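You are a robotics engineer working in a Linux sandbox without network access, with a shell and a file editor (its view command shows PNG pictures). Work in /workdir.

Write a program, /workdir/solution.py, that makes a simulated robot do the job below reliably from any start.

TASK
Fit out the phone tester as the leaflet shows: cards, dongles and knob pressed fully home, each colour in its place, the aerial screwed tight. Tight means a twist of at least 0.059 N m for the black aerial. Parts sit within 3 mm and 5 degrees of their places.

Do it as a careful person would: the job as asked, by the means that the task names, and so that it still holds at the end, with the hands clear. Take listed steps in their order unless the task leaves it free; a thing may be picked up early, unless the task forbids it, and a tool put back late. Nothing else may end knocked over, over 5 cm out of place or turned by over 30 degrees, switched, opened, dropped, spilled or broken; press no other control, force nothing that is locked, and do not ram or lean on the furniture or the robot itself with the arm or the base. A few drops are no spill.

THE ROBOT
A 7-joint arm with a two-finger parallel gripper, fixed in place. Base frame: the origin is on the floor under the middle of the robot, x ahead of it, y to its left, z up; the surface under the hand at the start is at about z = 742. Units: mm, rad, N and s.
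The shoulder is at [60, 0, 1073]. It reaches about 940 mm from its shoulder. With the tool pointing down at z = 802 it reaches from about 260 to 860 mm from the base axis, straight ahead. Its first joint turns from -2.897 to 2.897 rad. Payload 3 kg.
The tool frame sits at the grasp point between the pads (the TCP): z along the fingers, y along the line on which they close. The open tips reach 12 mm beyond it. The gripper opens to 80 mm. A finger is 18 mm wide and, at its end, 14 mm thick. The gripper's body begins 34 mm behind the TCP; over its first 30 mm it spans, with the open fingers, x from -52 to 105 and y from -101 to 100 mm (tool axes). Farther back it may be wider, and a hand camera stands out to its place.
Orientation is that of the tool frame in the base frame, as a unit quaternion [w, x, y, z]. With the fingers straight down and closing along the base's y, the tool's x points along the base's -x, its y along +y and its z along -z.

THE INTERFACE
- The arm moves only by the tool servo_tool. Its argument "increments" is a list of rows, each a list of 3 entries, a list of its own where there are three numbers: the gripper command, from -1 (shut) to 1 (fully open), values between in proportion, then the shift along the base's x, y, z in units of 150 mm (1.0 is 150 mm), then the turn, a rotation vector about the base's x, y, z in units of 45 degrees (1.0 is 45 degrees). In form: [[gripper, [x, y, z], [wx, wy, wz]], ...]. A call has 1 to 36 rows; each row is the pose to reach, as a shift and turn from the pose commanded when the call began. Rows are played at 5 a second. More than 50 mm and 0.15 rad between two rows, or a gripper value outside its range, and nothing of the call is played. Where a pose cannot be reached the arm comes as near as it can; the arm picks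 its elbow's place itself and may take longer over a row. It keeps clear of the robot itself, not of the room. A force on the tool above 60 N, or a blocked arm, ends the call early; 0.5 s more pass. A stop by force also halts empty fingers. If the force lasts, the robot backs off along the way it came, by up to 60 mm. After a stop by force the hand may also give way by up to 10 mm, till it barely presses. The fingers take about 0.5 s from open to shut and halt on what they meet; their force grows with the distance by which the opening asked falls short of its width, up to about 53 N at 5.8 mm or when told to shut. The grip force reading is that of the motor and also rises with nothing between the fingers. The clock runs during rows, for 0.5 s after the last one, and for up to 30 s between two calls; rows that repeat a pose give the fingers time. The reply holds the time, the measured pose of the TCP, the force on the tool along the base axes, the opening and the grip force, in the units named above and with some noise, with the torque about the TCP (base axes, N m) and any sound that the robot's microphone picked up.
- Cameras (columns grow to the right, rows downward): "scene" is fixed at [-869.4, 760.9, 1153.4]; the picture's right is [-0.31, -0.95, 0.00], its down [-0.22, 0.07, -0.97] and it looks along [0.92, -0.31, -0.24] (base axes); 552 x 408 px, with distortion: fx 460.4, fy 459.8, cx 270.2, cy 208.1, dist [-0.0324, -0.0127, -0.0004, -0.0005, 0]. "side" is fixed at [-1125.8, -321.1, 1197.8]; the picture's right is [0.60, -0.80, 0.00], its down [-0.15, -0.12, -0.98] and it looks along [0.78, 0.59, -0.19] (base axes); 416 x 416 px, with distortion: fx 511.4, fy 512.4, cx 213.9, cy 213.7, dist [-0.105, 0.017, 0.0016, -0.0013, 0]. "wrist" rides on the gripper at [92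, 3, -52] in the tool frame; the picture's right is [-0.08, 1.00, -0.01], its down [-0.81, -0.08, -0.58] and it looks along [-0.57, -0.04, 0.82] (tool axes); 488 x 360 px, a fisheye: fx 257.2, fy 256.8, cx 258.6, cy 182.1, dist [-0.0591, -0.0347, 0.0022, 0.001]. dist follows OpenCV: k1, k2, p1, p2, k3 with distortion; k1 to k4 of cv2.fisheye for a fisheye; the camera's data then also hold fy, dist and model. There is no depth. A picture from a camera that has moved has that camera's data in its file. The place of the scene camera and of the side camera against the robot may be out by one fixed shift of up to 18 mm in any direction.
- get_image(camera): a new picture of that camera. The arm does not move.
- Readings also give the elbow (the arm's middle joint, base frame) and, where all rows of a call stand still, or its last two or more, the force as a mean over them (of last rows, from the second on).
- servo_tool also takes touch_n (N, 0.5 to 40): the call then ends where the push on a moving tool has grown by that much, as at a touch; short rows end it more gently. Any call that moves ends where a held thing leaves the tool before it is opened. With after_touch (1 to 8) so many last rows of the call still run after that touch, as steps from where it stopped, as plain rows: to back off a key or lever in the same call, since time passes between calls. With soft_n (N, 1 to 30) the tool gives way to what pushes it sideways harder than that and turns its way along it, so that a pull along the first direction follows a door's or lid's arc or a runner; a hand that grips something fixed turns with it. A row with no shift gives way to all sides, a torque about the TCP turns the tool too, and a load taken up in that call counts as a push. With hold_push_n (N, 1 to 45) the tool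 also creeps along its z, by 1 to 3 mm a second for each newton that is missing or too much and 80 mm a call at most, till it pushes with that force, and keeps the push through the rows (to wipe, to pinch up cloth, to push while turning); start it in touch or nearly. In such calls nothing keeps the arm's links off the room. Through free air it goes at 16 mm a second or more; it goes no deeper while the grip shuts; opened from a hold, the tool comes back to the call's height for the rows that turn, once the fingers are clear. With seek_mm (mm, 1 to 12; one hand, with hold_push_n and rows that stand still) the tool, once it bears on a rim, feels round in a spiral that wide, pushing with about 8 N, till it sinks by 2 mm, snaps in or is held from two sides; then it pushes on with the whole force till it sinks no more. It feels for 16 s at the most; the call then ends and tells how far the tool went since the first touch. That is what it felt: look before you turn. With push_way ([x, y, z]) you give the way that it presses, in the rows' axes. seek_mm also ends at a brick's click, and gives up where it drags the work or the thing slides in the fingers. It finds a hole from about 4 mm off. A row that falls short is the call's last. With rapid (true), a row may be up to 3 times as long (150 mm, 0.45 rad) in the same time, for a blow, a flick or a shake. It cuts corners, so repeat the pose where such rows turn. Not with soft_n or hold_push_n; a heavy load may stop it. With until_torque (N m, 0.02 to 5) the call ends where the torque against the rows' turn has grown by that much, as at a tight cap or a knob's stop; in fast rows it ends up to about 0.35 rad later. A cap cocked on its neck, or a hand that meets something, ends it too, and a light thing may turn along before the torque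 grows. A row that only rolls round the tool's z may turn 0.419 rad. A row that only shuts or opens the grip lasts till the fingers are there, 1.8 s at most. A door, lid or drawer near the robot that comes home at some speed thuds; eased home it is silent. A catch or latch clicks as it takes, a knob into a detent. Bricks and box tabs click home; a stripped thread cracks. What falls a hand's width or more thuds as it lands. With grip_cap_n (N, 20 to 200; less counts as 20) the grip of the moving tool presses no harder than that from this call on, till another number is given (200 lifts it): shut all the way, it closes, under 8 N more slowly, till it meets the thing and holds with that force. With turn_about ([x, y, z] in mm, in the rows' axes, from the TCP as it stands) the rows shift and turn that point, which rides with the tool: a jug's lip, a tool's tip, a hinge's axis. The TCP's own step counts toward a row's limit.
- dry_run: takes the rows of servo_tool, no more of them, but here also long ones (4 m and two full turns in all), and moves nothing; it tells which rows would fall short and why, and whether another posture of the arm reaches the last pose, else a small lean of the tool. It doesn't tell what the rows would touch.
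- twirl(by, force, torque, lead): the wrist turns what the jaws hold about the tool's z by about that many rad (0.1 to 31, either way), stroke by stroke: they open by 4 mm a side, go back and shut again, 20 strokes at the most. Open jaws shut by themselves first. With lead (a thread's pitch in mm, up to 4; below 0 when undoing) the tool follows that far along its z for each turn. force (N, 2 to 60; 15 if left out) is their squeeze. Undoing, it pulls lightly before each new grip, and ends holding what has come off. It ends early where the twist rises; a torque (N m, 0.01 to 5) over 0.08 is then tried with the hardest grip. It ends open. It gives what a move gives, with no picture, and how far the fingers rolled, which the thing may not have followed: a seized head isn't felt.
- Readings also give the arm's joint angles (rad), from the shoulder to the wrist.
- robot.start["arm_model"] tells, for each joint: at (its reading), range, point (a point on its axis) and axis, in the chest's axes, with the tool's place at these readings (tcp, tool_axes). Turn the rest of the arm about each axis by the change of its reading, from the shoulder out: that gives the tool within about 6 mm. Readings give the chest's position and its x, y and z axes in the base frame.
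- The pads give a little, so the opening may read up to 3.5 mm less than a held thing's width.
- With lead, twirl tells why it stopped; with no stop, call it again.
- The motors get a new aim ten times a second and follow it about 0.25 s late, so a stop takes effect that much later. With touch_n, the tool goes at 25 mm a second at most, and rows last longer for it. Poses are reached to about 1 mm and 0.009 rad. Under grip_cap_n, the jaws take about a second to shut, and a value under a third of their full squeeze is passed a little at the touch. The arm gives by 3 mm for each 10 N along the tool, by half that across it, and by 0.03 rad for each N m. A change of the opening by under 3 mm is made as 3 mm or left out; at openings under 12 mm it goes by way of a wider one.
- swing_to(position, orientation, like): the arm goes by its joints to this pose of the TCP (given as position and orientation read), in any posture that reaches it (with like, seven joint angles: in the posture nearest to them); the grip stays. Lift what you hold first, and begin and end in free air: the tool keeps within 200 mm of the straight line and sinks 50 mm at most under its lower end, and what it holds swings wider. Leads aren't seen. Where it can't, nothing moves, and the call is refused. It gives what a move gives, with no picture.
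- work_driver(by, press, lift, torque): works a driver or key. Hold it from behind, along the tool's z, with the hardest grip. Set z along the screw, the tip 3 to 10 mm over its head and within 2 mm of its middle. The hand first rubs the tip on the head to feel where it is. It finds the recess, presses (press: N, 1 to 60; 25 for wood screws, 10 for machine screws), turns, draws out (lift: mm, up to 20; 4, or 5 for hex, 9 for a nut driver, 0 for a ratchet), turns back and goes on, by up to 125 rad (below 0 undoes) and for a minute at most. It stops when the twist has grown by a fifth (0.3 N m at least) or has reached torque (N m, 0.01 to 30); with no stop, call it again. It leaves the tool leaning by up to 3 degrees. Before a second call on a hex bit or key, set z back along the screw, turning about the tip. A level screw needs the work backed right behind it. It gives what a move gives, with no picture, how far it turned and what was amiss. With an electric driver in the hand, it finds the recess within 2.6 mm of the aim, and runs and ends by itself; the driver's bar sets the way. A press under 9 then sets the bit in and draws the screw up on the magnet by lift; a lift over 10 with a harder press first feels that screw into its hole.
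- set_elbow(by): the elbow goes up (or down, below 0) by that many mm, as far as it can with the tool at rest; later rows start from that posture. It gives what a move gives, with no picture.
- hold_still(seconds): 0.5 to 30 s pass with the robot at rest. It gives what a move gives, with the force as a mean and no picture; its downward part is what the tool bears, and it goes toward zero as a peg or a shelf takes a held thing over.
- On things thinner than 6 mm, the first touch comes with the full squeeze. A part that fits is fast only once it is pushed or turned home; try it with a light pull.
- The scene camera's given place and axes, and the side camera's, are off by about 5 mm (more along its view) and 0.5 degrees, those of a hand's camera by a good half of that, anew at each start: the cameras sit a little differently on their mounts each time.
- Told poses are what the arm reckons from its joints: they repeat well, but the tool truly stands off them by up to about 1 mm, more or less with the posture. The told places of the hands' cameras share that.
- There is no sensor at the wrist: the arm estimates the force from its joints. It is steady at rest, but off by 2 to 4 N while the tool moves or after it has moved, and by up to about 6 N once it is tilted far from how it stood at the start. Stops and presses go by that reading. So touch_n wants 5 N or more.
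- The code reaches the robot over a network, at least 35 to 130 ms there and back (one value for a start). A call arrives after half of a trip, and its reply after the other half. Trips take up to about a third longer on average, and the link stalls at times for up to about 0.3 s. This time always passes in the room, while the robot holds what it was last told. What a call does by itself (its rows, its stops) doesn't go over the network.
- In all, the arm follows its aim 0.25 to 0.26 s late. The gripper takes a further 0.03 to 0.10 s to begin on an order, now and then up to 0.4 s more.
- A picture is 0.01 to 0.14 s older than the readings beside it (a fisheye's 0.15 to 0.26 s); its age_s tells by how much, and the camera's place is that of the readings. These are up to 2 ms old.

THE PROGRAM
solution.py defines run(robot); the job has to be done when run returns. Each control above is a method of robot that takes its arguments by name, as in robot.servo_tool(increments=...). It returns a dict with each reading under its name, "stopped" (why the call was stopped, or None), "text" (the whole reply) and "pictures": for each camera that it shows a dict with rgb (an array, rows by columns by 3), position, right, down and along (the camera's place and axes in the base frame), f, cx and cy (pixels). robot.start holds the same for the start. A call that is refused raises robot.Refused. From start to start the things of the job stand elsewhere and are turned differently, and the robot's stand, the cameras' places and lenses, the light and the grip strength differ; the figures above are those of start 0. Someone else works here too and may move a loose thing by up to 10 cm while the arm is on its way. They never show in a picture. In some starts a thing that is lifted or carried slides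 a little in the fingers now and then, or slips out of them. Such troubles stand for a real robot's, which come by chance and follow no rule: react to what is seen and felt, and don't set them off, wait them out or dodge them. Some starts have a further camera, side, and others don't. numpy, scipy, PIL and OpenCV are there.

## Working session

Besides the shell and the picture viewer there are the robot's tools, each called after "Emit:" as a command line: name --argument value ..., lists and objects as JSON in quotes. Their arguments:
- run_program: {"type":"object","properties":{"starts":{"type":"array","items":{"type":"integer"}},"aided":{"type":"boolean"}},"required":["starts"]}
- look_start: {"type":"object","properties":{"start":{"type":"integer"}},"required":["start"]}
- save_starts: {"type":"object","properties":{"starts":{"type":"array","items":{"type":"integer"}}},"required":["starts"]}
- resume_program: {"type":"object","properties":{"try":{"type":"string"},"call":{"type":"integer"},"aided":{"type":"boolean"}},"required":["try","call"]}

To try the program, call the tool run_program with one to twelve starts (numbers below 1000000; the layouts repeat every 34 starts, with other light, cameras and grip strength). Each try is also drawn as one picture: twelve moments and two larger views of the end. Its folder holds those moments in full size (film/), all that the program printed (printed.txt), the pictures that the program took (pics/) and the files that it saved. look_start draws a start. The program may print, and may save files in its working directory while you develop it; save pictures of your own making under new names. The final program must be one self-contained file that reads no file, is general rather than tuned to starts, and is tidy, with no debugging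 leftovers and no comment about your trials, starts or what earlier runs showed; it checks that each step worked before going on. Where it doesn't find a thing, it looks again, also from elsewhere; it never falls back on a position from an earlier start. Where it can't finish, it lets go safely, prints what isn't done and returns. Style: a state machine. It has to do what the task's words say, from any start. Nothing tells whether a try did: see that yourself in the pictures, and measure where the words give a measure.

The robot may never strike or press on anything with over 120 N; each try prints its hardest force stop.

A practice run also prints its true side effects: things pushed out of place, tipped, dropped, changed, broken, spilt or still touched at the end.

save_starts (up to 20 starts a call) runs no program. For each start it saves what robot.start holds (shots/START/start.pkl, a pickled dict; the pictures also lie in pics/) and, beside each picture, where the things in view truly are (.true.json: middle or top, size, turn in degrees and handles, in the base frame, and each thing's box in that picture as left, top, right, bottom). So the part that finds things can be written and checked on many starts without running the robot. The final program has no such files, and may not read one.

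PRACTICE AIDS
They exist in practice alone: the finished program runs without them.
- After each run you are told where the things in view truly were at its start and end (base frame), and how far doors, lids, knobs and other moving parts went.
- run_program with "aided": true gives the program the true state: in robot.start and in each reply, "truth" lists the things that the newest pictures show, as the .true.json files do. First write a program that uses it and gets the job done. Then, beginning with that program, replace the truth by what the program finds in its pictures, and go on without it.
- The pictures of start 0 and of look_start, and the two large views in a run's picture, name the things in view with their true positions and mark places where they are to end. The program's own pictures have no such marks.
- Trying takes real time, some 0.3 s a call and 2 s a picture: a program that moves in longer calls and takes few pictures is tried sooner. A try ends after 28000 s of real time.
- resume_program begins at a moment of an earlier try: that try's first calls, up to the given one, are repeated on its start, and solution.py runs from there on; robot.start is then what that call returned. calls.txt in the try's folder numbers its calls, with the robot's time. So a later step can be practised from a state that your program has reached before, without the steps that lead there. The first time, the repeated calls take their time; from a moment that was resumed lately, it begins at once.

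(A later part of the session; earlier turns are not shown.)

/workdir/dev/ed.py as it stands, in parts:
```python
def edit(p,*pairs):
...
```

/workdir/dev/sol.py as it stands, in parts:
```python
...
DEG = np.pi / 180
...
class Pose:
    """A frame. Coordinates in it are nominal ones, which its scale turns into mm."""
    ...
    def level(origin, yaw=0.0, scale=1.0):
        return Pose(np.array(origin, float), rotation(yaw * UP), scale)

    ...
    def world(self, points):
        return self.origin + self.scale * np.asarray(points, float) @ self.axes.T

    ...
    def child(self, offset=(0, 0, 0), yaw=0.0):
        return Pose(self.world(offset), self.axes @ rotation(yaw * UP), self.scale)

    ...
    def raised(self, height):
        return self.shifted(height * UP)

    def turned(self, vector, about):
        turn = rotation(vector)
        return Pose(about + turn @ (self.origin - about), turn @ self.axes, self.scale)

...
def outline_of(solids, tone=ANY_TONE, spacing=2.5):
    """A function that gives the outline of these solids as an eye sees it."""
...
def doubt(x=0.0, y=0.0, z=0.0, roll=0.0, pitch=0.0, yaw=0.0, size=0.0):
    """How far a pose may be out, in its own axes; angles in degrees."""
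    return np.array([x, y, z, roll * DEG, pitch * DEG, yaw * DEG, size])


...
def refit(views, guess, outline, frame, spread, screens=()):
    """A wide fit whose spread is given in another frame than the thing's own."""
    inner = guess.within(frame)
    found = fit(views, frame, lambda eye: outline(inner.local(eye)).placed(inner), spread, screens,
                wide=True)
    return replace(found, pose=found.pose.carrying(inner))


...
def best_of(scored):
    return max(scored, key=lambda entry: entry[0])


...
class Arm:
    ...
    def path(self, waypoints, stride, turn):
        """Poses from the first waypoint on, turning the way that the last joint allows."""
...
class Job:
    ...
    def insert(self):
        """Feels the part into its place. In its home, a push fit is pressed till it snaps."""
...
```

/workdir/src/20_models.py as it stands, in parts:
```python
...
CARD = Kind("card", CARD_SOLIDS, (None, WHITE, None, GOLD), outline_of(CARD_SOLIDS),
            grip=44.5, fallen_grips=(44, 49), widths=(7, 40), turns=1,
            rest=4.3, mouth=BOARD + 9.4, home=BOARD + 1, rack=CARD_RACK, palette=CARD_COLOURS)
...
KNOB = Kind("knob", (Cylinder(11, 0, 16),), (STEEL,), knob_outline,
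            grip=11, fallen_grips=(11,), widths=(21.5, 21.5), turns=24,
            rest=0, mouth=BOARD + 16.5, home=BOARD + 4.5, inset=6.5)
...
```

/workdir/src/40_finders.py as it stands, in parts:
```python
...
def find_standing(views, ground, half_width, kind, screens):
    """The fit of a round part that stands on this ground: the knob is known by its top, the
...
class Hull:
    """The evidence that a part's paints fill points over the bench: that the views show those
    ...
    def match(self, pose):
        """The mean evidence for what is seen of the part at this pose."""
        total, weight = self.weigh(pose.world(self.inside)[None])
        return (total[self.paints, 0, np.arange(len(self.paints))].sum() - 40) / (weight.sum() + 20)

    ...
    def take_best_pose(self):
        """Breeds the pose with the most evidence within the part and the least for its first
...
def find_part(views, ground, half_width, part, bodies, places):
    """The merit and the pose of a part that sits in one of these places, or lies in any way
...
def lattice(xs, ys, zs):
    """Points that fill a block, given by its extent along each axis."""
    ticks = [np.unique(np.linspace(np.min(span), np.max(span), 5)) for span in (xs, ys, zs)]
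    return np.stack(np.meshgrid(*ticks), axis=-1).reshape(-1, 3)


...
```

```bash
cd /workdir; cat src/70_job.py; cat dev/tail.py
```

```text
# ---------------------------------------------------------------------------------------------
# The job
# ---------------------------------------------------------------------------------------------

TIGHTENING_TORQUE = 0.09
MOST_SETBACKS = 7

# Aim in the tester's frame, turn from straight ahead, pitch and distance of the survey's views.
SURVEY = (((0, 90, 0), 0, 0.3, 400), ((-130, -30, 0), 50, -0.2, 330), ((0, 0, BOARD), 80, 0.3, 220),
          ((0, 0, BOARD), 0, -0.4, 190), ((0, 0, BOARD), -70, 0, 200), ((130, -30, 0), -50, -0.2, 330),
          ((0, 0, 0), 0, -0.25, 380))


class State(Enum):
    LOCATE = auto()
    SURVEY = auto()
    INVENTORY = auto()
    CHOOSE = auto()
    FIND = auto()
    DRAG = auto()
    PICK = auto()
    CARRY = auto()
    INSERT = auto()
    PRESS = auto()
    SCREW = auto()
    RECOVER = auto()
    WITHDRAW = auto()
    END = auto()


class Job:
    """Each state is a method of its name, which returns the next state or raises a Setback."""

    def __init__(self, robot):
        self.arm, self.scene, self.state = Arm(robot), Scene(), State.LOCATE
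        self.leaflet, self.views = None, []
        self.part, self.place = None, None
        self.grasp, self.hold = None, None      # as it was taken, and as it was last seen
        self.setbacks, self.tries = Counter(), 0

    def run(self):
        while self.state is not State.END:
            try:
                self.state = getattr(self, self.state.name.lower())()
            except (Setback, self.arm.robot.Refused) as setback:
                print(f"{self.state.name} {self.part.name if self.part else 'bench'}: {setback}")
                self.setbacks[self.part] += 1
                if self.state is State.WITHDRAW:
                    self.state = State.END
                elif self.setbacks[self.part] < MOST_SETBACKS:
                    self.state = State.RECOVER
                else:
                    self.state = State.WITHDRAW
        left = [part.name for part in self.pending] if self.scene.parts else ["everything"]
        print(f"Not done: {', '.join(left)}." if left else "The tester is fitted out.")

    # Means that the states share

    @property
    def pending(self):
        return [part for part in self.scene.parts if part.status is not Status.FITTED]

    @property
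    def holding(self):
        return self.part is not None and self.part.status is Status.HELD

    def space(self, part=None):
        return Space(self.arm, self.scene, part)

    def follow(self, route):
        if not route:
            raise Setback("there is no free way")
        self.arm.move(*route)
        self.arm.raise_elbow()

    def travel(self, goal):
        self.follow(self.space().route(goal, self.grasp if self.holding else None))

    def look(self, target, turn, pitch, distance):
        """A view of the target, from as nearly that side as there is room for. Each setback
        moves the viewpoint a little."""
        arm, space = self.arm, self.space()
        arm.jaws(WIDE_OPEN)
        heading = self.scene.tester.yaw + QUARTER + turn + 0.25 * np.sin(2 * self.setbacks[self.part])
        changes = itertools.product(np.arange(-180, 180, 20) * DEG, (0, 0.2, -0.2, 0.4, 0.6), (0, 50, 120))
        route = None
        for swerve, tilt, back in sorted(changes, key=lambda change: np.abs(change) @ (1, 2, 0.006)):
            axes = hand_axes(heading + swerve, pitch + tilt)
            gaze = Pose(target - axes @ arm.camera.world((0, 0, distance + back)), axes)
            route = space.gap(gaze, WIDE_OPEN) > 18 and space.route(gaze)
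            if route:
                break
        self.follow(route)
        return arm.view()

    def look_round(self, target, distance):
        turns = np.array([-95, 0, 95]) * DEG * np.sign(self.arm.posture(self.arm.pose).roll)
        return [self.look(target, turn, 0, distance) for turn in turns]

    def hover(self, tool, opening):
        """Goes over the part and checks that it is still there. Gives the tool's pose for it."""
        part = self.part
        self.arm.jaws(opening + 18)
        self.travel(backed_off(tool))
        found = refit([self.arm.view()], part.pose, part.kind.outline, Pose.level(tool.origin),
                      doubt(1.5, 1.5), self.scene.bodies(part))
        shift = found.pose.origin - part.pose.origin
        if found.support > 0.35 and length(shift) < 3.5:
            part.pose, tool = part.pose.shifted(shift / 2), tool.shifted(shift / 2)
        elif found.visible > 20 and not self.setbacks[part]:
            raise Setback("it is not where it was")
        self.arm.jaws(opening)
        return tool

    def close_in(self, tool):
        if self.arm.move(tool, stride=5, touch_n=10):
            raise Setback("the hand met something")
        self.arm.settle(tool)

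    def let_go(self, status):
        self.part.pose, self.part.status = self.arm.pose.carrying(self.hold.held), status
        self.arm.jaws(self.grasp.opening)
        self.arm.move(backed_off(self.arm.pose), stride=10, rest=1)

    # The states

    def locate(self):
        """Finds the tester, looking round the robot if it is not in sight."""
        arm, self.scene = self.arm, Scene()
        first = bearing(arm.pose.origin - arm.shoulder)
        tester = spot_tester(arm.view())
        for turn in np.array([0, -40, 40, -80, -120]) * DEG:
            if tester is None:
                spot = arm.shoulder + 430 * towards(first + turn)
                spot[2] = ROUGH_BENCH_HEIGHT + 300
                self.travel(Pose(spot, hand_axes(first + turn)))
                tester = spot_tester(arm.view())
        if tester is None:
            raise Setback("the tester was not found")
        self.scene.tester = tester
        return State.SURVEY

    def survey(self):
        """Views the bench from all sides, and sets the camera's mount right on the tester."""
        scene, tester = self.scene, self.scene.tester
        self.views, self.leaflet = [], None
        for aim, turn, pitch, distance in SURVEY:
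            self.views.append(self.look(tester.world(aim), turn * DEG, pitch, distance))
            if self.leaflet is None:
                self.leaflet = find_leaflet(self.views[0], tester).sure("the leaflet")
                scene.fixtures = [Body(sheet_of(self.leaflet), SHEET)]
        for spread, wide in ((doubt(8, 8, 6, yaw=1.5, size=0.02), True), (doubt(1, 1, 1), False)):
            fits = [fit([view], tester, tester_outline, spread, wide=wide) for view in self.views]
            traces = [found.traces[0] for found in fits if found.support > 0.7]
            if len(traces) < 4:
                raise Setback("the tester was not seen well")
            tester = calibrate(traces, tester, self.arm.mount)
        self.leaflet = find_leaflet(self.views[0], tester).sure("the leaflet")
        scene.tester = tester
        scene.fixtures = [Body(sheet_of(self.leaflet), SHEET), Body(tester, TESTER_CASE),
                          Body(tester, TESTER_FITTINGS)]
        return State.INVENTORY

    def inventory(self):
        """Reads the leaflet, and lists each part with where it is and where it belongs."""
        scene, tester, views, parts = self.scene, self.scene.tester, self.views, []
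        views.append(self.look(sheet_of(self.leaflet).world((*PLAN_MIDDLE, 0)),
                               wrap(self.leaflet.yaw - tester.yaw), 0.15, 240))
        white, plan = read_plan(views[-1], self.leaflet)

        def add(kind, name, pose, spot, turn=0.0, colour=None):
            paints = [colour if paint is None else white / PAPER * paint for paint in kind.paints]
            home = Place(tester.child((*spot, kind.home), turn), kind.turns,
                         tester.scale * (kind.mouth - kind.home))
            parts.append(Part(kind, name, paints, home, pose))

        def screens():
            return scene.fixtures + [Body(part.pose, part.kind.solids) for part in parts]

        for kind in (CARD, DONGLE):
            rack = find_rack(views, tester, kind, screens()).sure(f"the {kind.name}s' rack")
            stock = read_rack(views, rack, kind, white)
            scene.fixtures.append(Body(rack, kind.rack))
            scene.seats[kind] = [Place(pose, 2, rack.scale * (kind.rack[0].high[2] - kind.rest))
                                 for pose, _ in stock.values()]
            farthest_first = -1 if tester.local(rack.origin)[0] < 0 else 1
            for name, spot, turn in plan[kind][::farthest_first]:
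                pose, colour = stock[name]
                add(kind, f"{name} {kind.name}", pose, spot, turn, colour)
        for kind, spot in ((KNOB, SHAFT), (AERIAL, STUD)):
            found = find_standing(views, tester.child(kind.rest * UP), 380, kind, screens())
            add(kind, kind.name, found.sure(f"the {kind.name}", 0.55), spot)
        scene.fixtures.append(Body(parts[-1].pose.child(-AERIAL.rest * UP), AERIAL_STAND))
        scene.seats[AERIAL] = [Place(parts[-1].pose, AERIAL.turns, 0)]
        scene.parts = parts
        return State.CHOOSE

    def choose(self):
        """Chooses the part of the leaflet's present step to deal with next, and how."""
        pending = self.pending
        for part in sorted(pending, key=lambda part: (part.status is not Status.LOST,
                                                      not part.sits_in(part.home),
                                                      not self.scene.is_loose(part))):
            self.part, space = part, self.space(part)
            if part.status is Status.LOST:
                return State.FIND
            if part.sits_in(part.home):
                return State.SCREW if part.kind is AERIAL else State.PRESS
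            leg = part.kind is pending[0].kind and space.way_home(part.pose)
            if not leg and self.scene.is_loose(part) and not space.later().way_home(part.pose):
                leg = space.way_aside()
                self.stroke = not leg and part.pose.tilt > STANDING and space.stroke()
                if self.stroke:
                    return State.DRAG
            if leg:
                self.grasp, self.place = leg
                return State.PICK
        if pending:
            self.part = pending[0]
            raise Setback("there is no room to grasp it")
        return State.WITHDRAW

    def find(self):
        """Looks for a part round where it was last, and then all over the bench."""
        part, tester, bodies = self.part, self.scene.tester, self.scene.bodies()

        def ground(point):
            return replace(tester, origin=np.append(point[:2], tester.origin[2]))

        all_over = [tester.world((x, -30, 0)) for x in (-150, 150)]
        for aims, distance, half_width in (([part.pose.origin], 290, 160), (all_over, 360, 380)):
            views = [view for aim in aims for view in self.look_round(ground(aim).origin, distance)]
            rough = find_part(views, ground(np.mean(aims, axis=0)), half_width, part, bodies)
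            middle = rough.pose.world(part.kind.middle)
            found = find_part(views + self.look_round(middle, 190), ground(middle), 65, part, bodies)
            self.note = rough.support, found.support
            if found.support > 0.45:
                part.pose, part.status = found.pose, Status.WAITING
                return State.CHOOSE
        raise Setback("it was not found")

    def drag(self):
        """Drags a part that the fingers cannot get round into the open."""
        arm, (first, last) = self.arm, self.stroke
        arm.jaws(0)
        self.travel(first.raised(HOVER))
        self.close_in(first.raised(10))
        self.part.status = Status.LOST
        if not arm.move(first.raised(-8), stride=1.5, touch_n=6):
            raise Setback("the fingertips did not meet it")
        arm.move(arm.pose.shifted(last.origin - first.origin), stride=6, hold_push_n=8, push_way=[0, 0, -1])
        self.part.pose = self.part.pose.shifted(last.origin - first.origin)
        arm.move(arm.pose.raised(HOVER), stride=10)
        return State.FIND

    def pick(self):
        """Takes the part, and lifts it off its seat."""
        arm, part, grasp = self.arm, self.part, self.grasp
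        tool = self.hover(part.pose.holder(grasp.held), grasp.opening)
        shallow = grasp.bite < 6
        self.close_in(backed_off(tool, 4 * shallow))
        if shallow:
            arm.move(backed_off(tool, -4), stride=1, touch_n=5)
        offset = (part.pose.within(arm.pose).origin - grasp.held.origin) * (1, 0, 1)
        arm.jaws(0)
        if not -4 < arm.opening - grasp.width < 3.5:
            raise Setback("the jaws did not close on it")
        self.grasp, part.status = replace(grasp, held=grasp.held.shifted(offset)), Status.HELD
        self.hold, self.tries = self.grasp, 0
        arm.move(tool.raised(HOVER), stride=8, rest=1)
        return State.CARRY

    def carry(self):
        """Brings the part over its place, and looks whether it has slid down in the fingers.
        Whether it has also turned is harder to see, and is asked only once it has not gone in."""
        arm, grasp, place = self.arm, self.grasp, self.place
        self.travel(self.space().placing(grasp, place)[1].raised(place.depth + 20))
        view = arm.view()
        frame, spread = ((view.tool, doubt(x=2, y=0.3, z=2.5, pitch=4)) if self.tries % 2
                         else (Pose.level(view.tool.origin), doubt(x=0.6, y=0.6, z=4)))
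        found = refit([view], view.tool.carrying(grasp.held), grasp.kind.outline, frame, spread)
        held = found.pose.within(view.tool)
        has_slid = found.support > 0.6 and length(held.origin - grasp.held.origin) > 4
        self.hold = replace(grasp, held=held) if has_slid else grasp
        return State.INSERT

    def insert(self):
        """Feels the part into its place. In its home, a push fit is pressed till it snaps."""
        arm, part, place = self.arm, self.part, self.place
        self.tries += 1
        _, tool = self.space().placing(self.hold, place)
        self.close_in(tool.raised(place.depth + 8))
        unloaded, arm.snapped = arm.force, False
        arm.move(tool.raised(-4), stride=1.5, touch_n=6)
        if place.depth and not arm.snapped and arm.pose.origin[2] > tool.origin[2] + 2 and not arm.seek():
            raise Setback("it did not go in")
        push_fit = place is part.home and part.kind is not AERIAL
        if push_fit and not arm.snapped:
            arm.press(unloaded, 44, tool.origin[2] - 4)
            if not arm.snapped and part.kind is not KNOB and self.tries < 3:
                raise Setback("it did not snap in")
        self.let_go(Status.FITTED if arm.snapped else Status.LOST if push_fit else Status.WAITING)
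        return State.CHOOSE

    def press(self):
        """Presses a part that stands in its home with the shut fingertips."""
        arm, part = self.arm, self.part
        tool = self.space(part).over(part.home.pose.world(part.kind.top * UP) + FINGERTIP * UP, 0)
        arm.jaws(0)
        self.travel(tool.raised(part.home.depth + 12))
        unloaded, arm.snapped = arm.force, False
        arm.move(tool.raised(-4), stride=1.5, touch_n=6)
        arm.press(unloaded, 48, tool.origin[2] - 4)
        height = arm.pose.origin[2] - tool.origin[2]
        arm.move(tool.raised(HOVER), stride=10)
        if not arm.snapped and abs(height) > 1.5:
            raise Setback("it did not go home")
        part.pose, part.status = part.home.pose, Status.FITTED
        return State.CHOOSE

    def screw(self):
        """Turns the aerial on its stud till it takes the torque."""
        arm, part = self.arm, self.part
        tool = self.space(part).over(part.home.pose.world(AERIAL.grip * UP), 20)
        self.hover(tool, 20)
        self.close_in(tool)
        for _ in range(5):
            if arm.twirl(10, TIGHTENING_TORQUE, THREAD_PITCH):
                part.pose, part.status = part.home.pose, Status.FITTED
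                arm.jaws(24)
                arm.move(arm.pose.raised(HOVER), stride=10)
                return State.CHOOSE
            arm.settle(tool)
        raise Setback("it did not get tight")

    def recover(self):
        """Backs off. A part that is still held is tried again, any other is looked for."""
        arm, part = self.arm, self.part
        if part is None:
            return State.LOCATE
        if self.holding and arm.opening < 1:
            back = part.pose.origin - arm.pose.origin
            part.pose = replace(part.pose, origin=arm.pose.origin + unit(back) * min(length(back), 80))
        if not self.holding or arm.opening < 1:
            part.status = Status.LOST
            arm.jaws(max(arm.asked_opening, min(arm.opening + 12, WIDE_OPEN)))
        if arm.pose.origin[2] < self.scene.tester.origin[2] + 130:
            arm.move(backed_off(arm.pose), stride=8)
        return State.CARRY if self.holding else State.FIND

    def withdraw(self):
        """Sets down what is still held, and takes the hand clear."""
        arm, tester = self.arm, self.scene.tester
        if self.holding:
            arm.move(arm.pose.raised(tester.origin[2] - arm.pose.origin[2]), stride=3, touch_n=6)
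            self.let_go(Status.LOST)
        if tester:
            spot = tester.world((0, -100, 250))
            self.travel(Pose(spot, hand_axes(bearing(spot - arm.shoulder))))
        return State.END


def run(robot):
    Job(robot).run()


# ---- dev recorder (not part of the final program)
import pickle, traceback, time, builtins
DROP = {'card':.4,'dongle':.4,'knob':.7,'aerial':.7}; MOST_SETBACKS = 5
np.set_printoptions(precision=1, suppress=True, linewidth=200)
LOG, REC, JOB, SAID = [], [], [], []
KEYS = ('time_s','position','orientation','ft_force','moment','width','finger_force','joint angles','elbow','chest position','chest axes','text','pictures','truth','stopped','mean force',"joints allow a turn about the tool's z of")
def log(*a): LOG.append(' '.join(str(x) for x in a))
def print(*a): log('##', *a); SAID.append(' '.join(str(x) for x in a))
def solids_name(s): return next((k for k, v in globals().items() if v is s), 'KNOB.solids')
class Spy:
    def __init__(s, robot):
        s.robot, s.start, s.Refused, s.n, s.dropped = robot, robot.start, robot.Refused, 0, set()
        s.rng = np.random.default_rng(int(np.asarray(robot.start['pictures']['wrist']['rgb']).sum()))
    def drop(s, kw):
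        j = JOB[0]; rows = kw['increments']; s.dropped.add(j.part)
        if s.rng.uniform() >= DROP.get(j.part.kind.name, 0): return None
        k = int(len(rows) * s.rng.uniform() ** 1.5 * 0.85); g = 2 * (j.arm.opening + 12) / 80 - 1; log('## HARNESS DROP', k, len(rows))
        rows = rows[:k] + [[g, *r[1:]] for r in rows[k:k + 2]]; rows += [rows[-1]] * 2 + [[-1, *rows[-1][1:]]] * 3
        r = s.robot.servo_tool(increments=rows)
        return {**r, 'stopped': 'the held thing left the tool'}
    def __getattr__(s, name):
        def call(**kw):
            s.n += 1; j = JOB[0]; T = j.scene.tester
            r = name == 'servo_tool' and j.state is State.CARRY and j.part not in s.dropped and s.drop(kw) or getattr(s.robot, name)(**kw)
            tag = f"{s.n} {j.state.name} {j.part.name if j.part else ''} {name[:5]}"
            extra = {k: v for k, v in r.items() if k not in KEYS and not k.startswith('stopped')}
            if name == 'dry_run':
                if 'would fall short' in r: log(tag, str(extra)[:200])
                return r
            if name == 'get_image':
                REC.append(dict(n=s.n, state=j.state.name, part=j.part.name if j.part else None, pic=r['pictures']['wrist'], width=j.arm.opening, truth=r.get('truth'),
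                                held=j.grasp and vars(j.grasp.held), pose=j.part and vars(j.part.pose), home=j.part and vars(j.part.home.pose), paints=j.part and j.part.paints, visit=len(VISITS),
                                bodies=[(vars(b.pose), solids_name(b.solids)) for b in j.scene.bodies(j.part)],
                                parts=[(p.name, vars(p.pose), p.status.name) for p in j.scene.parts]))
                log(tag); return {k: v for k, v in r.items() if k != 'truth'}
            P = tool_pose(r); where = P.origin; A = np.eye(3)
            if T: A = T.axes; where = (P.origin - T.origin) @ A
            foot = '' if not j.holding else f"foot{(P.carrying(j.grasp.held).origin - j.place.pose.origin) @ A}"
            po = j.arm.posture(P)
            log(tag, ','.join(k for k in kw if k not in ('increments', 'camera')), 't', r['time_s'], where, foot, 'F', np.array(r.get('mean force', r['ft_force'])) @ A, 'w', r['width'],
                'q7 %.2f/%.2f el %d' % (r['joint angles'][6], po.roll - .785, po.forearm.local(r['elbow'])[1]), (r['stopped'] or '').split('; the commanded')[0], extra or '')
            return {k: v for k, v in r.items() if k != 'truth'}
        return call
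VISITS = []
def true_of(part):
    for r in REC[:-4:-1]:
        for t in r['truth'] or []:
            if all(w in t['name'] for w in part.name.split()): return t
def watch(name):
    f = getattr(Job, name)
    def g(j):
        VISITS.append(name); t = time.process_time(); held = j.grasp and j.grasp.held; nxt = f(j); p, T = j.part, j.scene.tester
        if name == 'choose' and nxt is State.PICK:
            h = j.grasp.held
            log('#> plan', p.name, 'pitch', round(np.arctan2(-h.axes[0, 2], -h.axes[2, 2]) / DEG), 'w', round(j.grasp.width), 'shallow' * int(j.grasp.bite < 6), 'home' if j.place is p.home else (T.local(j.place.pose.origin), round(j.place.pose.tilt / DEG)), 'cpu', round(time.process_time() - t))
        if name == 'carry' and j.hold.held is not held: log('#> slid', p.name, j.hold.held.origin - held.origin, rotation_vector(j.hold.held.axes @ held.axes.T) / DEG)
        if name == 'find':
            tr = true_of(p); m = p.pose.world(p.kind.top/2*UP)
            log('#> found', p.name, T.local(m), 'tilt', round(p.pose.tilt / DEG), 'true', tr and ((m - tr['centre']), tr.get('tilt')), np.round(getattr(j, 'note', 0), 2).tolist())
        return nxt
    setattr(Job, name, g)
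for st in State:
    if st is not State.END: watch(st.name.lower())
def run(robot):
    job = Job(Spy(robot)); JOB.append(job); t = time.process_time(); gave = []
    try:
        job.run()
        while DROP and job.pending and len(gave) < 4:
            gave.append(job.part.name); job.scene.parts.remove(job.part); job.scene.fixtures.append(Body(job.part.pose, job.part.kind.solids)); job.state = State.CHOOSE; job.run()
    except Exception: e = traceback.format_exc(); log(e); builtins.print(job.state, job.part and job.part.name, e[-160:])
    builtins.print(len(SAID) - 1, 'setbacks;', gave or '', SAID[-1:])
    sc = job.scene; log('cpu', time.process_time() - t)
    pickle.dump(dict(start=robot.start, rec=REC, mount=job.arm.mount.error, tester=sc.tester and vars(sc.tester), leaflet=job.leaflet and vars(job.leaflet),
                     racks={k.name: vars(b.pose) for k in (CARD, DONGLE) for b in sc.fixtures if b.solids is k.rack}, parts=[(p.kind.name, p.name, vars(p.home.pose), vars(p.pose), p.status.name, p.paints) for p in sc.parts]), open('rec.pkl', 'wb'))
    open('log.txt', 'w').write('\n'.join(LOG) + '\n')
```

```bash
cd /workdir; cat dev/fb.py dev/t31.py dev/par.sh dev/ed.py dev/build.sh dev/story.py dev/cases.py; ls runs | tail -30
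```

```text
# FIND benchmark: groups of recorded views per visit
from util import *
def visits(pat,most=2):
    for R in runs(pat):
        G={}; cnt=Counter()
        for V in R.of('FIND'): G.setdefault(V.visit,[]).append(V)
        for Vs in G.values():
            V=Vs[0]; t=next((W.truth[V.part] for W in Vs if V.part in W.truth),None)
            if not t or len(Vs)<6: continue
            c=np.array(t['centre'],float); key=V.part,tuple((c/10).round()); cnt[key]+=1
            if cnt[key]>most: continue
            k=V.kind; part=Part(k,V.part,V.paints,Place(V.home,k.turns,k.mouth-k.home),V.pose)
            seats=[Place(R.racks[k.name].child((0,y,k.rest)),2,k.rack[0].high[2]-k.rest) for y in SEATS] if k.rack else []
            if k is AERIAL: seats=[Place(b.pose.child(5*UP),24,0) for b in V.bodies if b.solids is AERIAL_STAND]
            yield R,Vs,part,seats,c,t
def ground(R,p): return replace(R.tester,origin=np.append(p[:2],R.tester.origin[2]))
if __name__=='__main__':
    ims=[]
    want=[('021_start4','black card'),('021_start22','yellow dongle'),('021_start13','black card'),('021_start0','yellow dongle'),('021_start22','white dongle')]
    for R,Vs,part,seats,c,t in visits('021*',1):
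        if (R.name,part.name) in want:
            print(R.name,part.name,R.tester.local(c),t['tilt']); ims+=[draw(V,[],c,50,2) for V in Vs[:6]]
    sheet('/workdir/v/a.png',ims,6)
from fb import *
import sol
a,b,st=map(int,sys.argv[1:4]); out=[]
for i,(R,Vs,part,seats,c,t) in enumerate(visits(sys.argv[4],1)):
    if i<a or i>=b or (i-a)%st or part.kind is KNOB: continue
    B=Vs[0].bodies; k=part.kind; o=[]; err=lambda P:length(P.world(k.top/2*UP)-c)
    near=length(np.cross(Vs[4].camera.axes[:,2],c-Vs[4].eye))<30
    for vs,g,hw in [(Vs[:3],part.pose.origin,160)]+[(Vs[:6],c,65)]*int(near):
        sol.NOTE.clear(); m,P=find_part(vs,ground(R,g),hw,part,B,[part.home]+seats)
        N=[(s,h,err(Q)) for s,h,Q in sol.NOTE]; out.append((i,hw,N))
        good=max([(s+.3*h,s,h) for s,h,e in N if e<3],default=(0,0,0)); bad=max([(s+.3*h,s,h,e) for s,h,e in N if e>=3],default=(0,0,0,0))
        o.append('e%.0f'%err(P)+'!'*int(err(P)>3)+' %.1f,%.1f/%.1f,%.1f,%d'%(*good[1:],*bad[1:]))
    print(i,R.name[9:],part.name[:3]+k.name[0],t['tilt'],' | '.join(o),flush=True)
export OMP_NUM_THREADS=1 OPENBLAS_NUM_THREADS=1; (timeout 500 python3 $1 $2 $3 2 $4 > /tmp/a.txt 2>&1 &  timeout 500 python3 $1 $(($2+1)) $3 2 $4 > /tmp/b.txt 2>&1; wait); sort -n -s /tmp/a.txt /tmp/b.txt
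def edit(p,*pairs):
    import glob
    p=glob.glob('/workdir/src/'+p+'*')[0] if p.isdigit() else p
    s=open(p).read()
    for a,b in pairs:
        if isinstance(a,tuple): i=s.index(a[0]); j=s.index(a[1],i) if a[1] else len(s); s=s[:i]+b+s[j:]
        else: assert a in s,a; s=s.replace(a,b)
    open(p,'w').write(s)
#!/bin/bash
cd /workdir; cat src/*.py > dev/sol.py; cat src/*.py $1 > solution.py; python3 -c "import ast;ast.parse(open('/workdir/solution.py').read())"
import sys,glob,re,itertools
AB={'it slipped out of the fingers':'slip','there is no room to grasp it':'noroom','the jaws did not close on it':'nogrip','it was not found':'notfound','the hand met something':'met','it did not go in':'notin','it did not snap in':'nosnap','there is no free way':'noway','it is not where it was':'moved','it did not go home':'nothome','it did not get tight':'nottight'}
for d in sorted(glob.glob('/workdir/runs/'+sys.argv[1]),key=lambda d:int(d.split('_start')[1].split('_')[0])):
    ev={}; last=None
    try: L=open(d+'/log.txt').read().splitlines()
    except OSError: continue
    for l in L:
        if l.startswith('Traceback'): ev.setdefault('CRASH',[]).append('!')
        if not l.startswith('#') or 'Not done' in l or 'fitted out' in l: continue
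        m=re.search(r'(\w+ card|\w+ dongle|knob|aerial|bench)',l); p=m.group(1) if m else last; last=p; r=l[m.end():] if m else l
        if 'HARNESS' in l: e='DROP'
        elif l.startswith('#> plan'):
            m=re.search(r'pitch (\S+) w (\d+) (\w*) (home|\(.*, (\d+)\))',r); e=f"p{m[1]}w{m[2]}{m[3][:1]}"+('' if m[4]=='home' else '>rest' if m[5]=='0' else '>lie')
        elif l.startswith('#> found'):
            v=re.findall(r'\[([^\]]*)\]',r); n=lambda s:[float(x) for x in s.replace(',',' ').split()]
            e='@%d,%d,%d'%tuple(n(v[0]))+'t'+re.search(r'tilt (\d+)',r)[1]
            if 'array' in r:
                err=sum(x*x for x in n(v[1]))**.5
                if err>2: e+='(ERR%d s%s)'%(err,n(v[-1])[-1])
        elif l.startswith('#>'): e=l.split()[1]
        else: t=r.split(': ',1)[-1]; e=l.split()[1][:2]+':'+AB.get(t,t[:40])
        if not(e=='CA:slip' and ev.get(p,[''])[-1]=='DROP'): ev.setdefault(p,[]).append(e)
    print(d.split('/')[-1])
    for p,e in ev.items():
        if len(e)>1 or not e[0].startswith('p'):
            s=' '.join(e); s=re.sub(r'(@\S+ CH:noroom)( @[^ (]+ CH:noroom)+',r'\1*',s); s=re.sub(r'(\S+)( \1)+(?= |$)',r'\1*',s); print('  ',p[:8],s)
# collects the first found pose of each fallen part -> cases.pkl ; case(i) rebuilds a job
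from sim import *
def collect(pat):
    out=[]
    for R in runs(pat):
        n=int(R.name.split('_start')[1].split('_')[0]); seen=[]
        homes={V.part:V.home for V in R.V if V.part}; first=next((V for V in R.V if V.parts),None)
        for A,B in zip(R.V,R.V[1:]):
            if A.state=='FIND' and B.visit!=A.visit and B.part==A.part and A.part in A.truth:
                P=B.pose; m=P.world(A.kind.top/2*UP)
                if length(m-A.truth[A.part]['centre'])>3 or any(length(m-q)<8 for q in seen) or P.tilt<.2: continue
                seen.append(m); now={a:(b,c) for a,b,c in A.parts}
                parts=[(a,b,vars(homes[a]) if a in homes else None,*now.get(a,(None,'FITTED'))) for a,b,c in first.parts]
                out.append(dict(name=R.name,n=n,part=A.part,pose=vars(P),parts=parts,tester=R.d['tester'],leaflet=R.d['leaflet'],racks=R.d['racks'],end={p[1]:p[2] for p in R.d['parts']}))
    return out
def case(c):
    job=Job(FakeRobot(c['n']%34)); sc=job.scene; T=sc.tester=Pose(**c['tester']); K={k.name:k for k in STEPS}
    sc.fixtures=[Body(sheet_of(Pose(**c['leaflet'])),SHEET),Body(T,TESTER_CASE),Body(T,TESTER_FITTINGS)]
    for k in (CARD,DONGLE):
        rack=Pose(**c['racks'][k.name]); sc.fixtures.append(Body(rack,k.rack)); sc.seats[k]=[Place(rack.child((0,y,k.rest)),2,T.scale*(k.rack[0].high[2]-k.rest)) for y in SEATS]
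    for name,p0,home,pose,st in c['parts']:
        k=K[name.split()[-1]]; H=Pose(**(home or c['end'][name])); q=Part(k,name,None,Place(H,k.turns,T.scale*(k.mouth-k.home)),H if st=='FITTED' else Pose(**pose),Status.FITTED if st=='FITTED' else Status.WAITING); sc.parts.append(q)
        if name==c['part']: p=q; q.pose=Pose(**c['pose'])
    sc.fixtures.append(Body(Pose(**p0).child(-5*UP),AERIAL_STAND)); sc.seats[AERIAL]=[Place(Pose(**p0),24,0)]
    m=p.pose.world(p.kind.top/2*UP); put(job.arm,Pose(T.world((0,-60,170)),hand_axes(bearing(m-job.arm.shoulder))))
    return job,p,T.local(m),round(bearing(p.pose.axes[:,2]@T.axes)/DEG)
if __name__=='__main__':
    if len(sys.argv)==2: C=collect(sys.argv[1]); pickle.dump(C,open('cases.pkl','wb')); print(len(C))
    else:
        C=pickle.load(open('cases.pkl','rb'))
        for i in range(*map(int,sys.argv[1:4])):
            job,p,u,h=case(C[i]); t=time.time(); tl=round(p.pose.tilt/DEG),round(np.arcsin(abs(p.pose.axes[2,0]))/DEG); r=round(length((p.pose.origin-job.arm.shoulder)[:2]))
            o=play(job,lambda j:p.sits_in(p.home),7)
            print(i,C[i]['n'],p.kind.name,u.round().astype(int),h,tl,r,*[s.replace('there is no room to grasp it','').replace(p.name,'') for s in o],round(time.time()-t),flush=True)
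016_start1
016_start13
016_start2
016_start20
016_start22
016_start23
016_start3
016_start4
016_start5
016_start7
016_start9
017_start8
018_start2
019_start23
019_start24
019_start3
019_start7
020_start23
020_start24
020_start3
020_start7
021_start0
021_start1
021_start13
021_start2
021_start22
021_start4
021_start5
021_start9
022_start1
```

```bash
cd /workdir; cat dev/util.py dev/sim.py
```

```text
from sol import *
import pickle,time,sys
from cam import save
def draw(V,items,centre=None,half=60,z=4):
    """items: (pose, outline) pairs; crop round centre (world)"""
    im=cv2.resize(V.rgb.astype(np.uint8),None,fx=z,fy=z,interpolation=cv2.INTER_CUBIC)
    for k,(pose,ol) in enumerate(items):
        e=ol(pose.local(V.eye)); px=V.project(pose.world(e.points))
        for p in px: cv2.circle(im,tuple(np.round((p+.5)*z-.5).astype(int).tolist()),0 if z<3 else 1,[(0,255,0),(255,0,255),(255,255,0)][k%3],-1)
    if centre is not None:
        c=np.round(V.project(centre)*z).astype(int); h=int(half*z); c=np.clip(c,0,[im.shape[1],im.shape[0]])
        im=np.pad(im,((h,h),(h,h),(0,0)))[c[1]:c[1]+2*h,c[0]:c[0]+2*h]
    return np.ascontiguousarray(im[::-1,::-1])
def label(im,t): cv2.putText(im,str(t),(3,14),0,0.5,(255,255,0),1); return im
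def sheet(f,ims,cols):
    ims=list(ims)
    while len(ims)%cols: ims.append(ims[0]*0)
    save(f,np.vstack([np.hstack(ims[i:i+cols]) for i in range(0,len(ims),cols)]))
def old(s):
    d=pickle.load(open(f'/workdir/runs/006_start{s}/views.pkl','rb')); m=Mount()
    Vs=[View(v,tool_pose({'position':v['tcp'],'orientation':v['q']}),80,m) for v in d['views']]
    T=spot_tester(Vs[0]); use=Vs[:2]+Vs[4:11]
    for k in range(2):
        tr=[t for V in use for t in fit([V],T,tester_outline,doubt(5,5,5,yaw=1) if k==0 else doubt(1,1,1),wide=k==0).traces]
        T=calibrate(tr,T,m)
    return Vs,T,{t['name']:t for t in d['truth']}
np.set_printoptions(precision=2,suppress=True,linewidth=170)
import glob,os
class Run:
    def __init__(s,d):
        s.name=os.path.basename(d.rstrip('/')); s.d=D=pickle.load(open(d+'/rec.pkl','rb')); st=D['start']
        s.mount=Mount(); s.mount.error=D['mount']; s.cam=told_camera(st['pictures']['wrist']).within(tool_pose(st))
        P=lambda v:v and Pose(**v)
        s.tester=P(D['tester']); s.leaflet=P(D['leaflet']); s.racks={k:P(v) for k,v in D['racks'].items()}
        s.K={k.name:k for k in (CARD,DONGLE,KNOB,AERIAL)}; s.V=[]; s.truth0={t['name']:t for t in st.get('truth',[])}
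        for r in D['rec']:
            V=View(r['pic'],told_camera(r['pic']).holder(s.cam),r['width'],s.mount)
            V.n,V.state,V.part,V.held,V.pose,V.home,V.width=r['n'],r['state'],r['part'],P(r['held']),P(r['pose']),P(r['home']),r['width']
            V.truth={short(t['name']):t for t in r['truth'] or []}; V.kind=V.part and s.K[V.part.split()[-1]]; s.V.append(V)
            V.paints,V.visit,V.parts=r.get('paints'),r.get('visit'),r.get('parts'); V.bodies=[Body(P(p),eval(n)) for p,n in r.get('bodies',[])]
        s.truth0={short(n):t for n,t in s.truth0.items()}
        for V in s.of('SURVEY','LOCATE','READ','INVENTORY'): s.truth0={**V.truth,**s.truth0}
    def of(s,*states): return [V for V in s.V if V.state in states]
def short(n): return n.replace(' test','').replace('silver ','').replace('black aerial','aerial')
def runs(pat): return (Run(d) for d in sorted(glob.glob('/workdir/runs/'+pat),key=lambda d:(d.split('_start')[0],int(d.split('_start')[1].split('_')[0]))) if os.path.exists(d+'/rec.pkl'))
from cam import grid
def orth(V,P,ra,rb,res,y=0,st=10):
    A,B=np.meshgrid(np.arange(ra[0],ra[1],res),np.arange(rb[1],rb[0],-res))
    im=cv2.remap(V.rgb,V.project(P.world(np.stack([A,A*0+y,B],-1))).astype(np.float32),None,cv2.INTER_CUBIC)
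    return grid((255*(np.clip(im,0,255)/255)**.7).astype(np.uint8),ra,rb,res,st)
from util import *
from cam import truth
class FakeRobot:
    Refused=KeyError
    def __init__(s,n): s.start=pickle.load(open(f'/workdir/shots/{n}/start.pkl','rb'))
    def dry_run(s,increments): assert len(increments)<=36; return {}
def put(arm,P):
    x,y,z,w=Rotation.from_matrix(P.axes).as_quat(); arm.reading={**arm.reading,'position':P.origin,'orientation':[w,x,y,z]}
def make(n,back=165):
    th={short(k):v for k,v in truth(n).items()}; job=Job(FakeRobot(n)); sc=job.scene
    C={k:np.array([v['centre'] for m,v in th.items() if m.endswith(k.name)]) for k in STEPS}
    s=length(C[CARD][:,None]-C[CARD]).max()/138; a,b=C[CARD].mean(0),C[DONGLE].mean(0)
    T=Pose.level(a,bearing(b-a),s).child((190,20,-29)); sc.tester=T
    sc.fixtures=[Body(sheet_of(T.child((20,max(back,T.local(C[KNOB][0])[1]+80),0))),SHEET),Body(T,TESTER_CASE),Body(T,TESTER_FITTINGS)]
    rng=np.random.default_rng(n)
    def add(k,name,pose,spot,turn=0): sc.parts.append(Part(k,name,None,Place(T.child((*spot,k.home),turn),k.turns,s*(k.mouth-k.home)),pose))
    for k,x,row in ((CARD,-190,CARD_ROW),(DONGLE,180,DONGLE_ROW)):
        rack=T.child((x,-20,0)); sc.fixtures.append(Body(rack,k.rack)); sc.seats[k]=[Place(rack.child((0,y,k.rest)),2,s*(k.rack[0].high[2]-k.rest)) for y in SEATS]
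        for c,i in enumerate(rng.permutation(4)): add(k,f'{k.name[0]}{i}{c}',sc.seats[k][i].pose.child(yaw=np.pi*rng.integers(2)),(COLUMNS[c],row),QUARTER)
    for k,spot in ((KNOB,SHAFT),(AERIAL,STUD)): add(k,k.name,Pose.level([*C[k][0][:2],T.origin[2]+s*k.rest],T.yaw,s),spot)
    sc.fixtures.append(Body(sc.parts[-1].pose.child(-5*UP),AERIAL_STAND)); sc.seats[AERIAL]=[Place(sc.parts[-1].pose,24,0)]
    return job
def play(job,until=None,steps=25):
    sc,arm,o=job.scene,job.arm,[]
    for _ in range(steps):
        if until and until(job): break
        try: st=job.choose()
        except Setback as e: o.append(f'FAIL {job.part.name} {e}'); break
        if st is State.WITHDRAW: break
        p=job.part
        if st is State.SCREW:
            t=job.space(p).over(p.home.pose.world(AERIAL.grip*UP),20); p.status=Status.FITTED
            if t.axes[2,2]>-.99999: o.append('lean%.1f'%(np.arccos(-t.axes[2,2])/DEG))
            continue
        if st.name=='DRAG':
            a,b=job.stroke; p.pose=p.pose.shifted(b.origin-a.origin); o.append(f'{p.name}:drag'); put(arm,b.raised(HOVER))
            while Space(arm,sc,p).gap_to(Body(p.pose.raised(-1),p.kind.solids))>0: p.pose=p.pose.raised(-1)
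            continue
        g,pl=job.grasp,job.place; tool=p.pose.holder(g.held); arm.reading={**arm.reading,'width':g.opening+18}
        if not job.space().route(backed_off(tool)): o.append('NOROUTE1 '+p.name)
        put(arm,tool.raised(HOVER)); p.status=Status.HELD; arm.reading['width']=g.width
        c,t2=job.space().placing(g,pl)
        if not job.space().route(t2.raised(pl.depth+16),g): o.append('NOROUTE2 '+p.name)
        put(arm,backed_off(t2)); p.pose=t2.carrying(g.held); p.status=Status.FITTED if pl is p.home and p.kind is not AERIAL else Status.WAITING
        if pl.pose.tilt>STANDING: p.pose=sc.settled(p.kind,p.pose); o.append('w%d,b%d'%(g.width,g.bite))
        pitch=round(np.arctan2(-g.held.axes[0,2],-g.held.axes[2,2])/DEG); edge=g.width>1.2*p.kind.widths[0]
        if abs(pitch)>=15 or pl is not p.home or (edge and p.kind is CARD): o.append(f"{p.name}:{pitch}{'E'*int(edge)}{'' if pl is p.home else '>lie' if pl.pose.tilt>1 else '>rest'}")
    return o
if __name__=='__main__':
    for n in range(*map(int,sys.argv[1:4])):
        t=time.time(); print(n,*play(make(n)),round(time.time()-t),flush=True)
```

```bash
cd /workdir/dev; cat > /tmp/e.py <<'E'
from ed import edit
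edit('40',(("def find_part(","def lattice("),'''def find_part(views, ground, half_width, part, bodies, places):
    """The merit and the pose of a part that sits in one of these places, or lies in any way
    within so far of a spot on the bench."""
    kind = part.kind
    if kind is KNOB:
        standing = find_standing(views, ground, half_width, kind, bodies)
        if standing.support > 0.6:
            return 1.0, standing.pose
    hull = Hull(views, ground, half_width, part, bodies)

    def judged(pose, spread, credit=0.0):
        found = refit(views, pose, outline_of(kind.solids), Pose.level(pose.world(kind.middle)), spread, bodies)
        NOTE.append((found.support + credit, hull.match(found.pose), found.pose))
        return found.support + 0.3 * hull.match(found.pose) + credit, found.pose

    loose = doubt(1.2, 1.2, 1.2, 3, 3, 3)
    seats = [(place.pose.child(yaw=turn), place.depth) for place in places
             for turn in (0, np.pi)[:3 - min(kind.turns, 2)]]
    cocked = [pose.turned(lean * DEG * pose.axes[:, 1], pose.origin).raised(6)
              for pose, depth in seats[:2] for lean in (-22, 22) if kind is CARD]
    best = best_of(judged(pose, loose) for pose in [hull.take_best_pose() for _ in range(3)] + cocked)
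    flips = [best[1].turned(np.pi * axis, best[1].world(kind.middle)) for axis in (np.zeros(3), *best[1].axes.T)]
    return best_of([best] + [judged(pose, loose) for pose in flips]
                   + [judged(pose, doubt(0.5, 0.5, 1.5, 1, 1), 0.2) for pose, _ in seats])


NOTE = []
'''))
E
python3 -c "import sys; sys.path.insert(0,'.'); exec(open('/tmp/e.py').read())"; ./build.sh dev/tail.py; time bash par.sh t31.py 0 99 '02[01]*'
```

```text
0 3 orad 90 e1 0.9,0.8/0.8,0.6,10 | e1 0.9,0.8/0.8,0.7,10
1 7 purd 109 e1 0.9,0.8/0.8,0.3,9 | e1 0.9,0.7/0.8,0.2,9
2 23 grec 5 e1 1.0,0.3/0.6,-0.2,4 | e1 1.0,0.3/0.5,-0.1,4
3 23 redc 5 e0 1.0,-0.6/0.7,-1.1,187
4 0 yeld 90 e1 0.9,0.3/0.9,0.0,10 | e1 0.9,0.3/0.9,0.0,10
6 0 aera 0 e1 0.9,0.9/0.5,0.1,5 | e1 0.9,0.9/0.5,0.1,6
7 1 bluc 86 e1 0.9,0.7/0.9,0.5,9 | e1 0.9,0.6/0.7,0.4,9
8 1 yeld 90 e306! 0.0,0.0/0.6,-0.1,306 | e0 0.9,0.6/0.7,0.6,13
10 1 aera 91 e1 0.9,0.8/0.6,0.1,3 | e1 0.9,0.9/0.4,-2.3,233
11 2 bluc 110 e1 0.8,0.5/0.5,-0.3,9 | e1 0.8,0.6/0.5,-0.0,8
12 2 purd 90 e1 0.6,1.0/0.6,0.6,6 | e1 0.8,1.2/0.6,0.8,9
14 2 aera 91 e1 0.9,0.9/0.6,-0.0,10 | e1 0.9,1.1/0.5,0.4,11
15 4 blac 25 e0 0.8,-0.3/0.5,0.0,229
16 4 redc 86 e1 0.8,0.5/0.7,-0.2,8 | e1 0.9,0.3/0.7,-0.3,8
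17 4 orad 90 e2 0.8,1.1/0.7,0.5,9 | e1 0.7,1.1/0.6,0.5,9
18 4 whid 0 e1 1.1,0.1/0.8,-0.4,10 | e1 1.1,0.1/0.8,-0.4,9
20 4 aera 91 e1 0.9,0.7/0.7,0.8,14 | e0 0.9,0.8/0.6,1.0,13
21 4 aera 0 e0 1.1,0.6/0.5,-0.1,9 | e0 1.1,0.7/0.3,-0.0,10
22 5 redc 103 e2 0.9,0.3/0.8,-0.8,9 | e1 0.9,0.3/0.7,-0.8,9
23 5 grec 1 e1 1.0,0.4/0.6,0.4,7 | e1 1.0,0.4/0.5,0.5,6
24 5 yeld 0 e1 0.8,0.5/0.7,0.4,10 | e1 0.8,0.4/0.7,0.3,10
25 5 yeld 90 e2 0.9,0.7/0.8,0.6,10 | e1 0.8,0.7/0.7,0.5,10
26 5 orad 90 e4! 0.0,0.0/0.8,0.8,4 | e3! 0.0,0.0/0.7,0.7,3
28 5 aera 94 e1 0.9,1.0/0.7,0.7,10 | e1 0.8,1.1/0.6,1.1,12
29 9 bluc 46 e1 0.9,-0.3/0.7,-0.6,6 | e1 0.8,-0.2/0.7,-0.7,10
30 9 yeld 90 e1 0.8,0.0/0.7,-0.5,8 | e2 0.9,0.3/0.8,-0.2,9
31 9 whid 0 e1 1.1,0.3/0.7,-0.0,9 | e2 1.1,0.3/0.7,0.0,9
32 9 orad 90 e1 0.9,0.7/0.8,0.2,10 | e2 0.8,0.3/0.7,-0.2,10
33 9 aera 27 e0 0.9,0.3/0.4,-0.2,10 | e0 0.9,0.3/0.4,-0.2,10
34 9 aera 91 e0 0.9,1.0/0.7,0.3,6 | e0 0.9,1.1/0.6,0.4,6
35 13 bluc 107 e1 0.9,0.6/0.7,-0.2,8 | e1 0.9,0.6/0.6,-0.3,9
36 13 blac 118 e1 0.9,1.1/0.7,0.7,8 | e1 0.9,1.1/0.7,0.8,7
37 13 grec 49 e1 0.8,-0.1/0.6,-0.6,8 | e1 0.9,-0.1/0.6,-0.5,9
38 13 redc 1 e1 1.0,-0.0/0.6,-0.3,16 | e1 1.1,0.1/0.6,-0.2,11
39 13 aera 91 e0 0.8,0.8/0.6,-0.3,10 | e0 0.8,1.0/0.5,-0.7,11
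40 22 redc 86 e2 0.9,-0.0/0.4,-0.6,32 | e2 0.9,-0.1/0.6,-0.7,28
41 22 yeld 0 e2 1.1,-1.0/0.7,0.4,192
42 22 purd 90 e2 0.8,1.2/0.6,0.4,12 | e1 0.8,1.3/0.7,0.6,11
43 22 whid 90 e3 0.7,0.6/1.2,-1.7,209 | e3! 0.5,0.6/0.6,0.6,3
44 22 orad 114 e9! 0.0,0.0/0.6,0.5,8 | e13! 0.0,0.0/0.5,0.7,13
real	7m50.873s
user	13m17.552s
sys	0m5.818s
```

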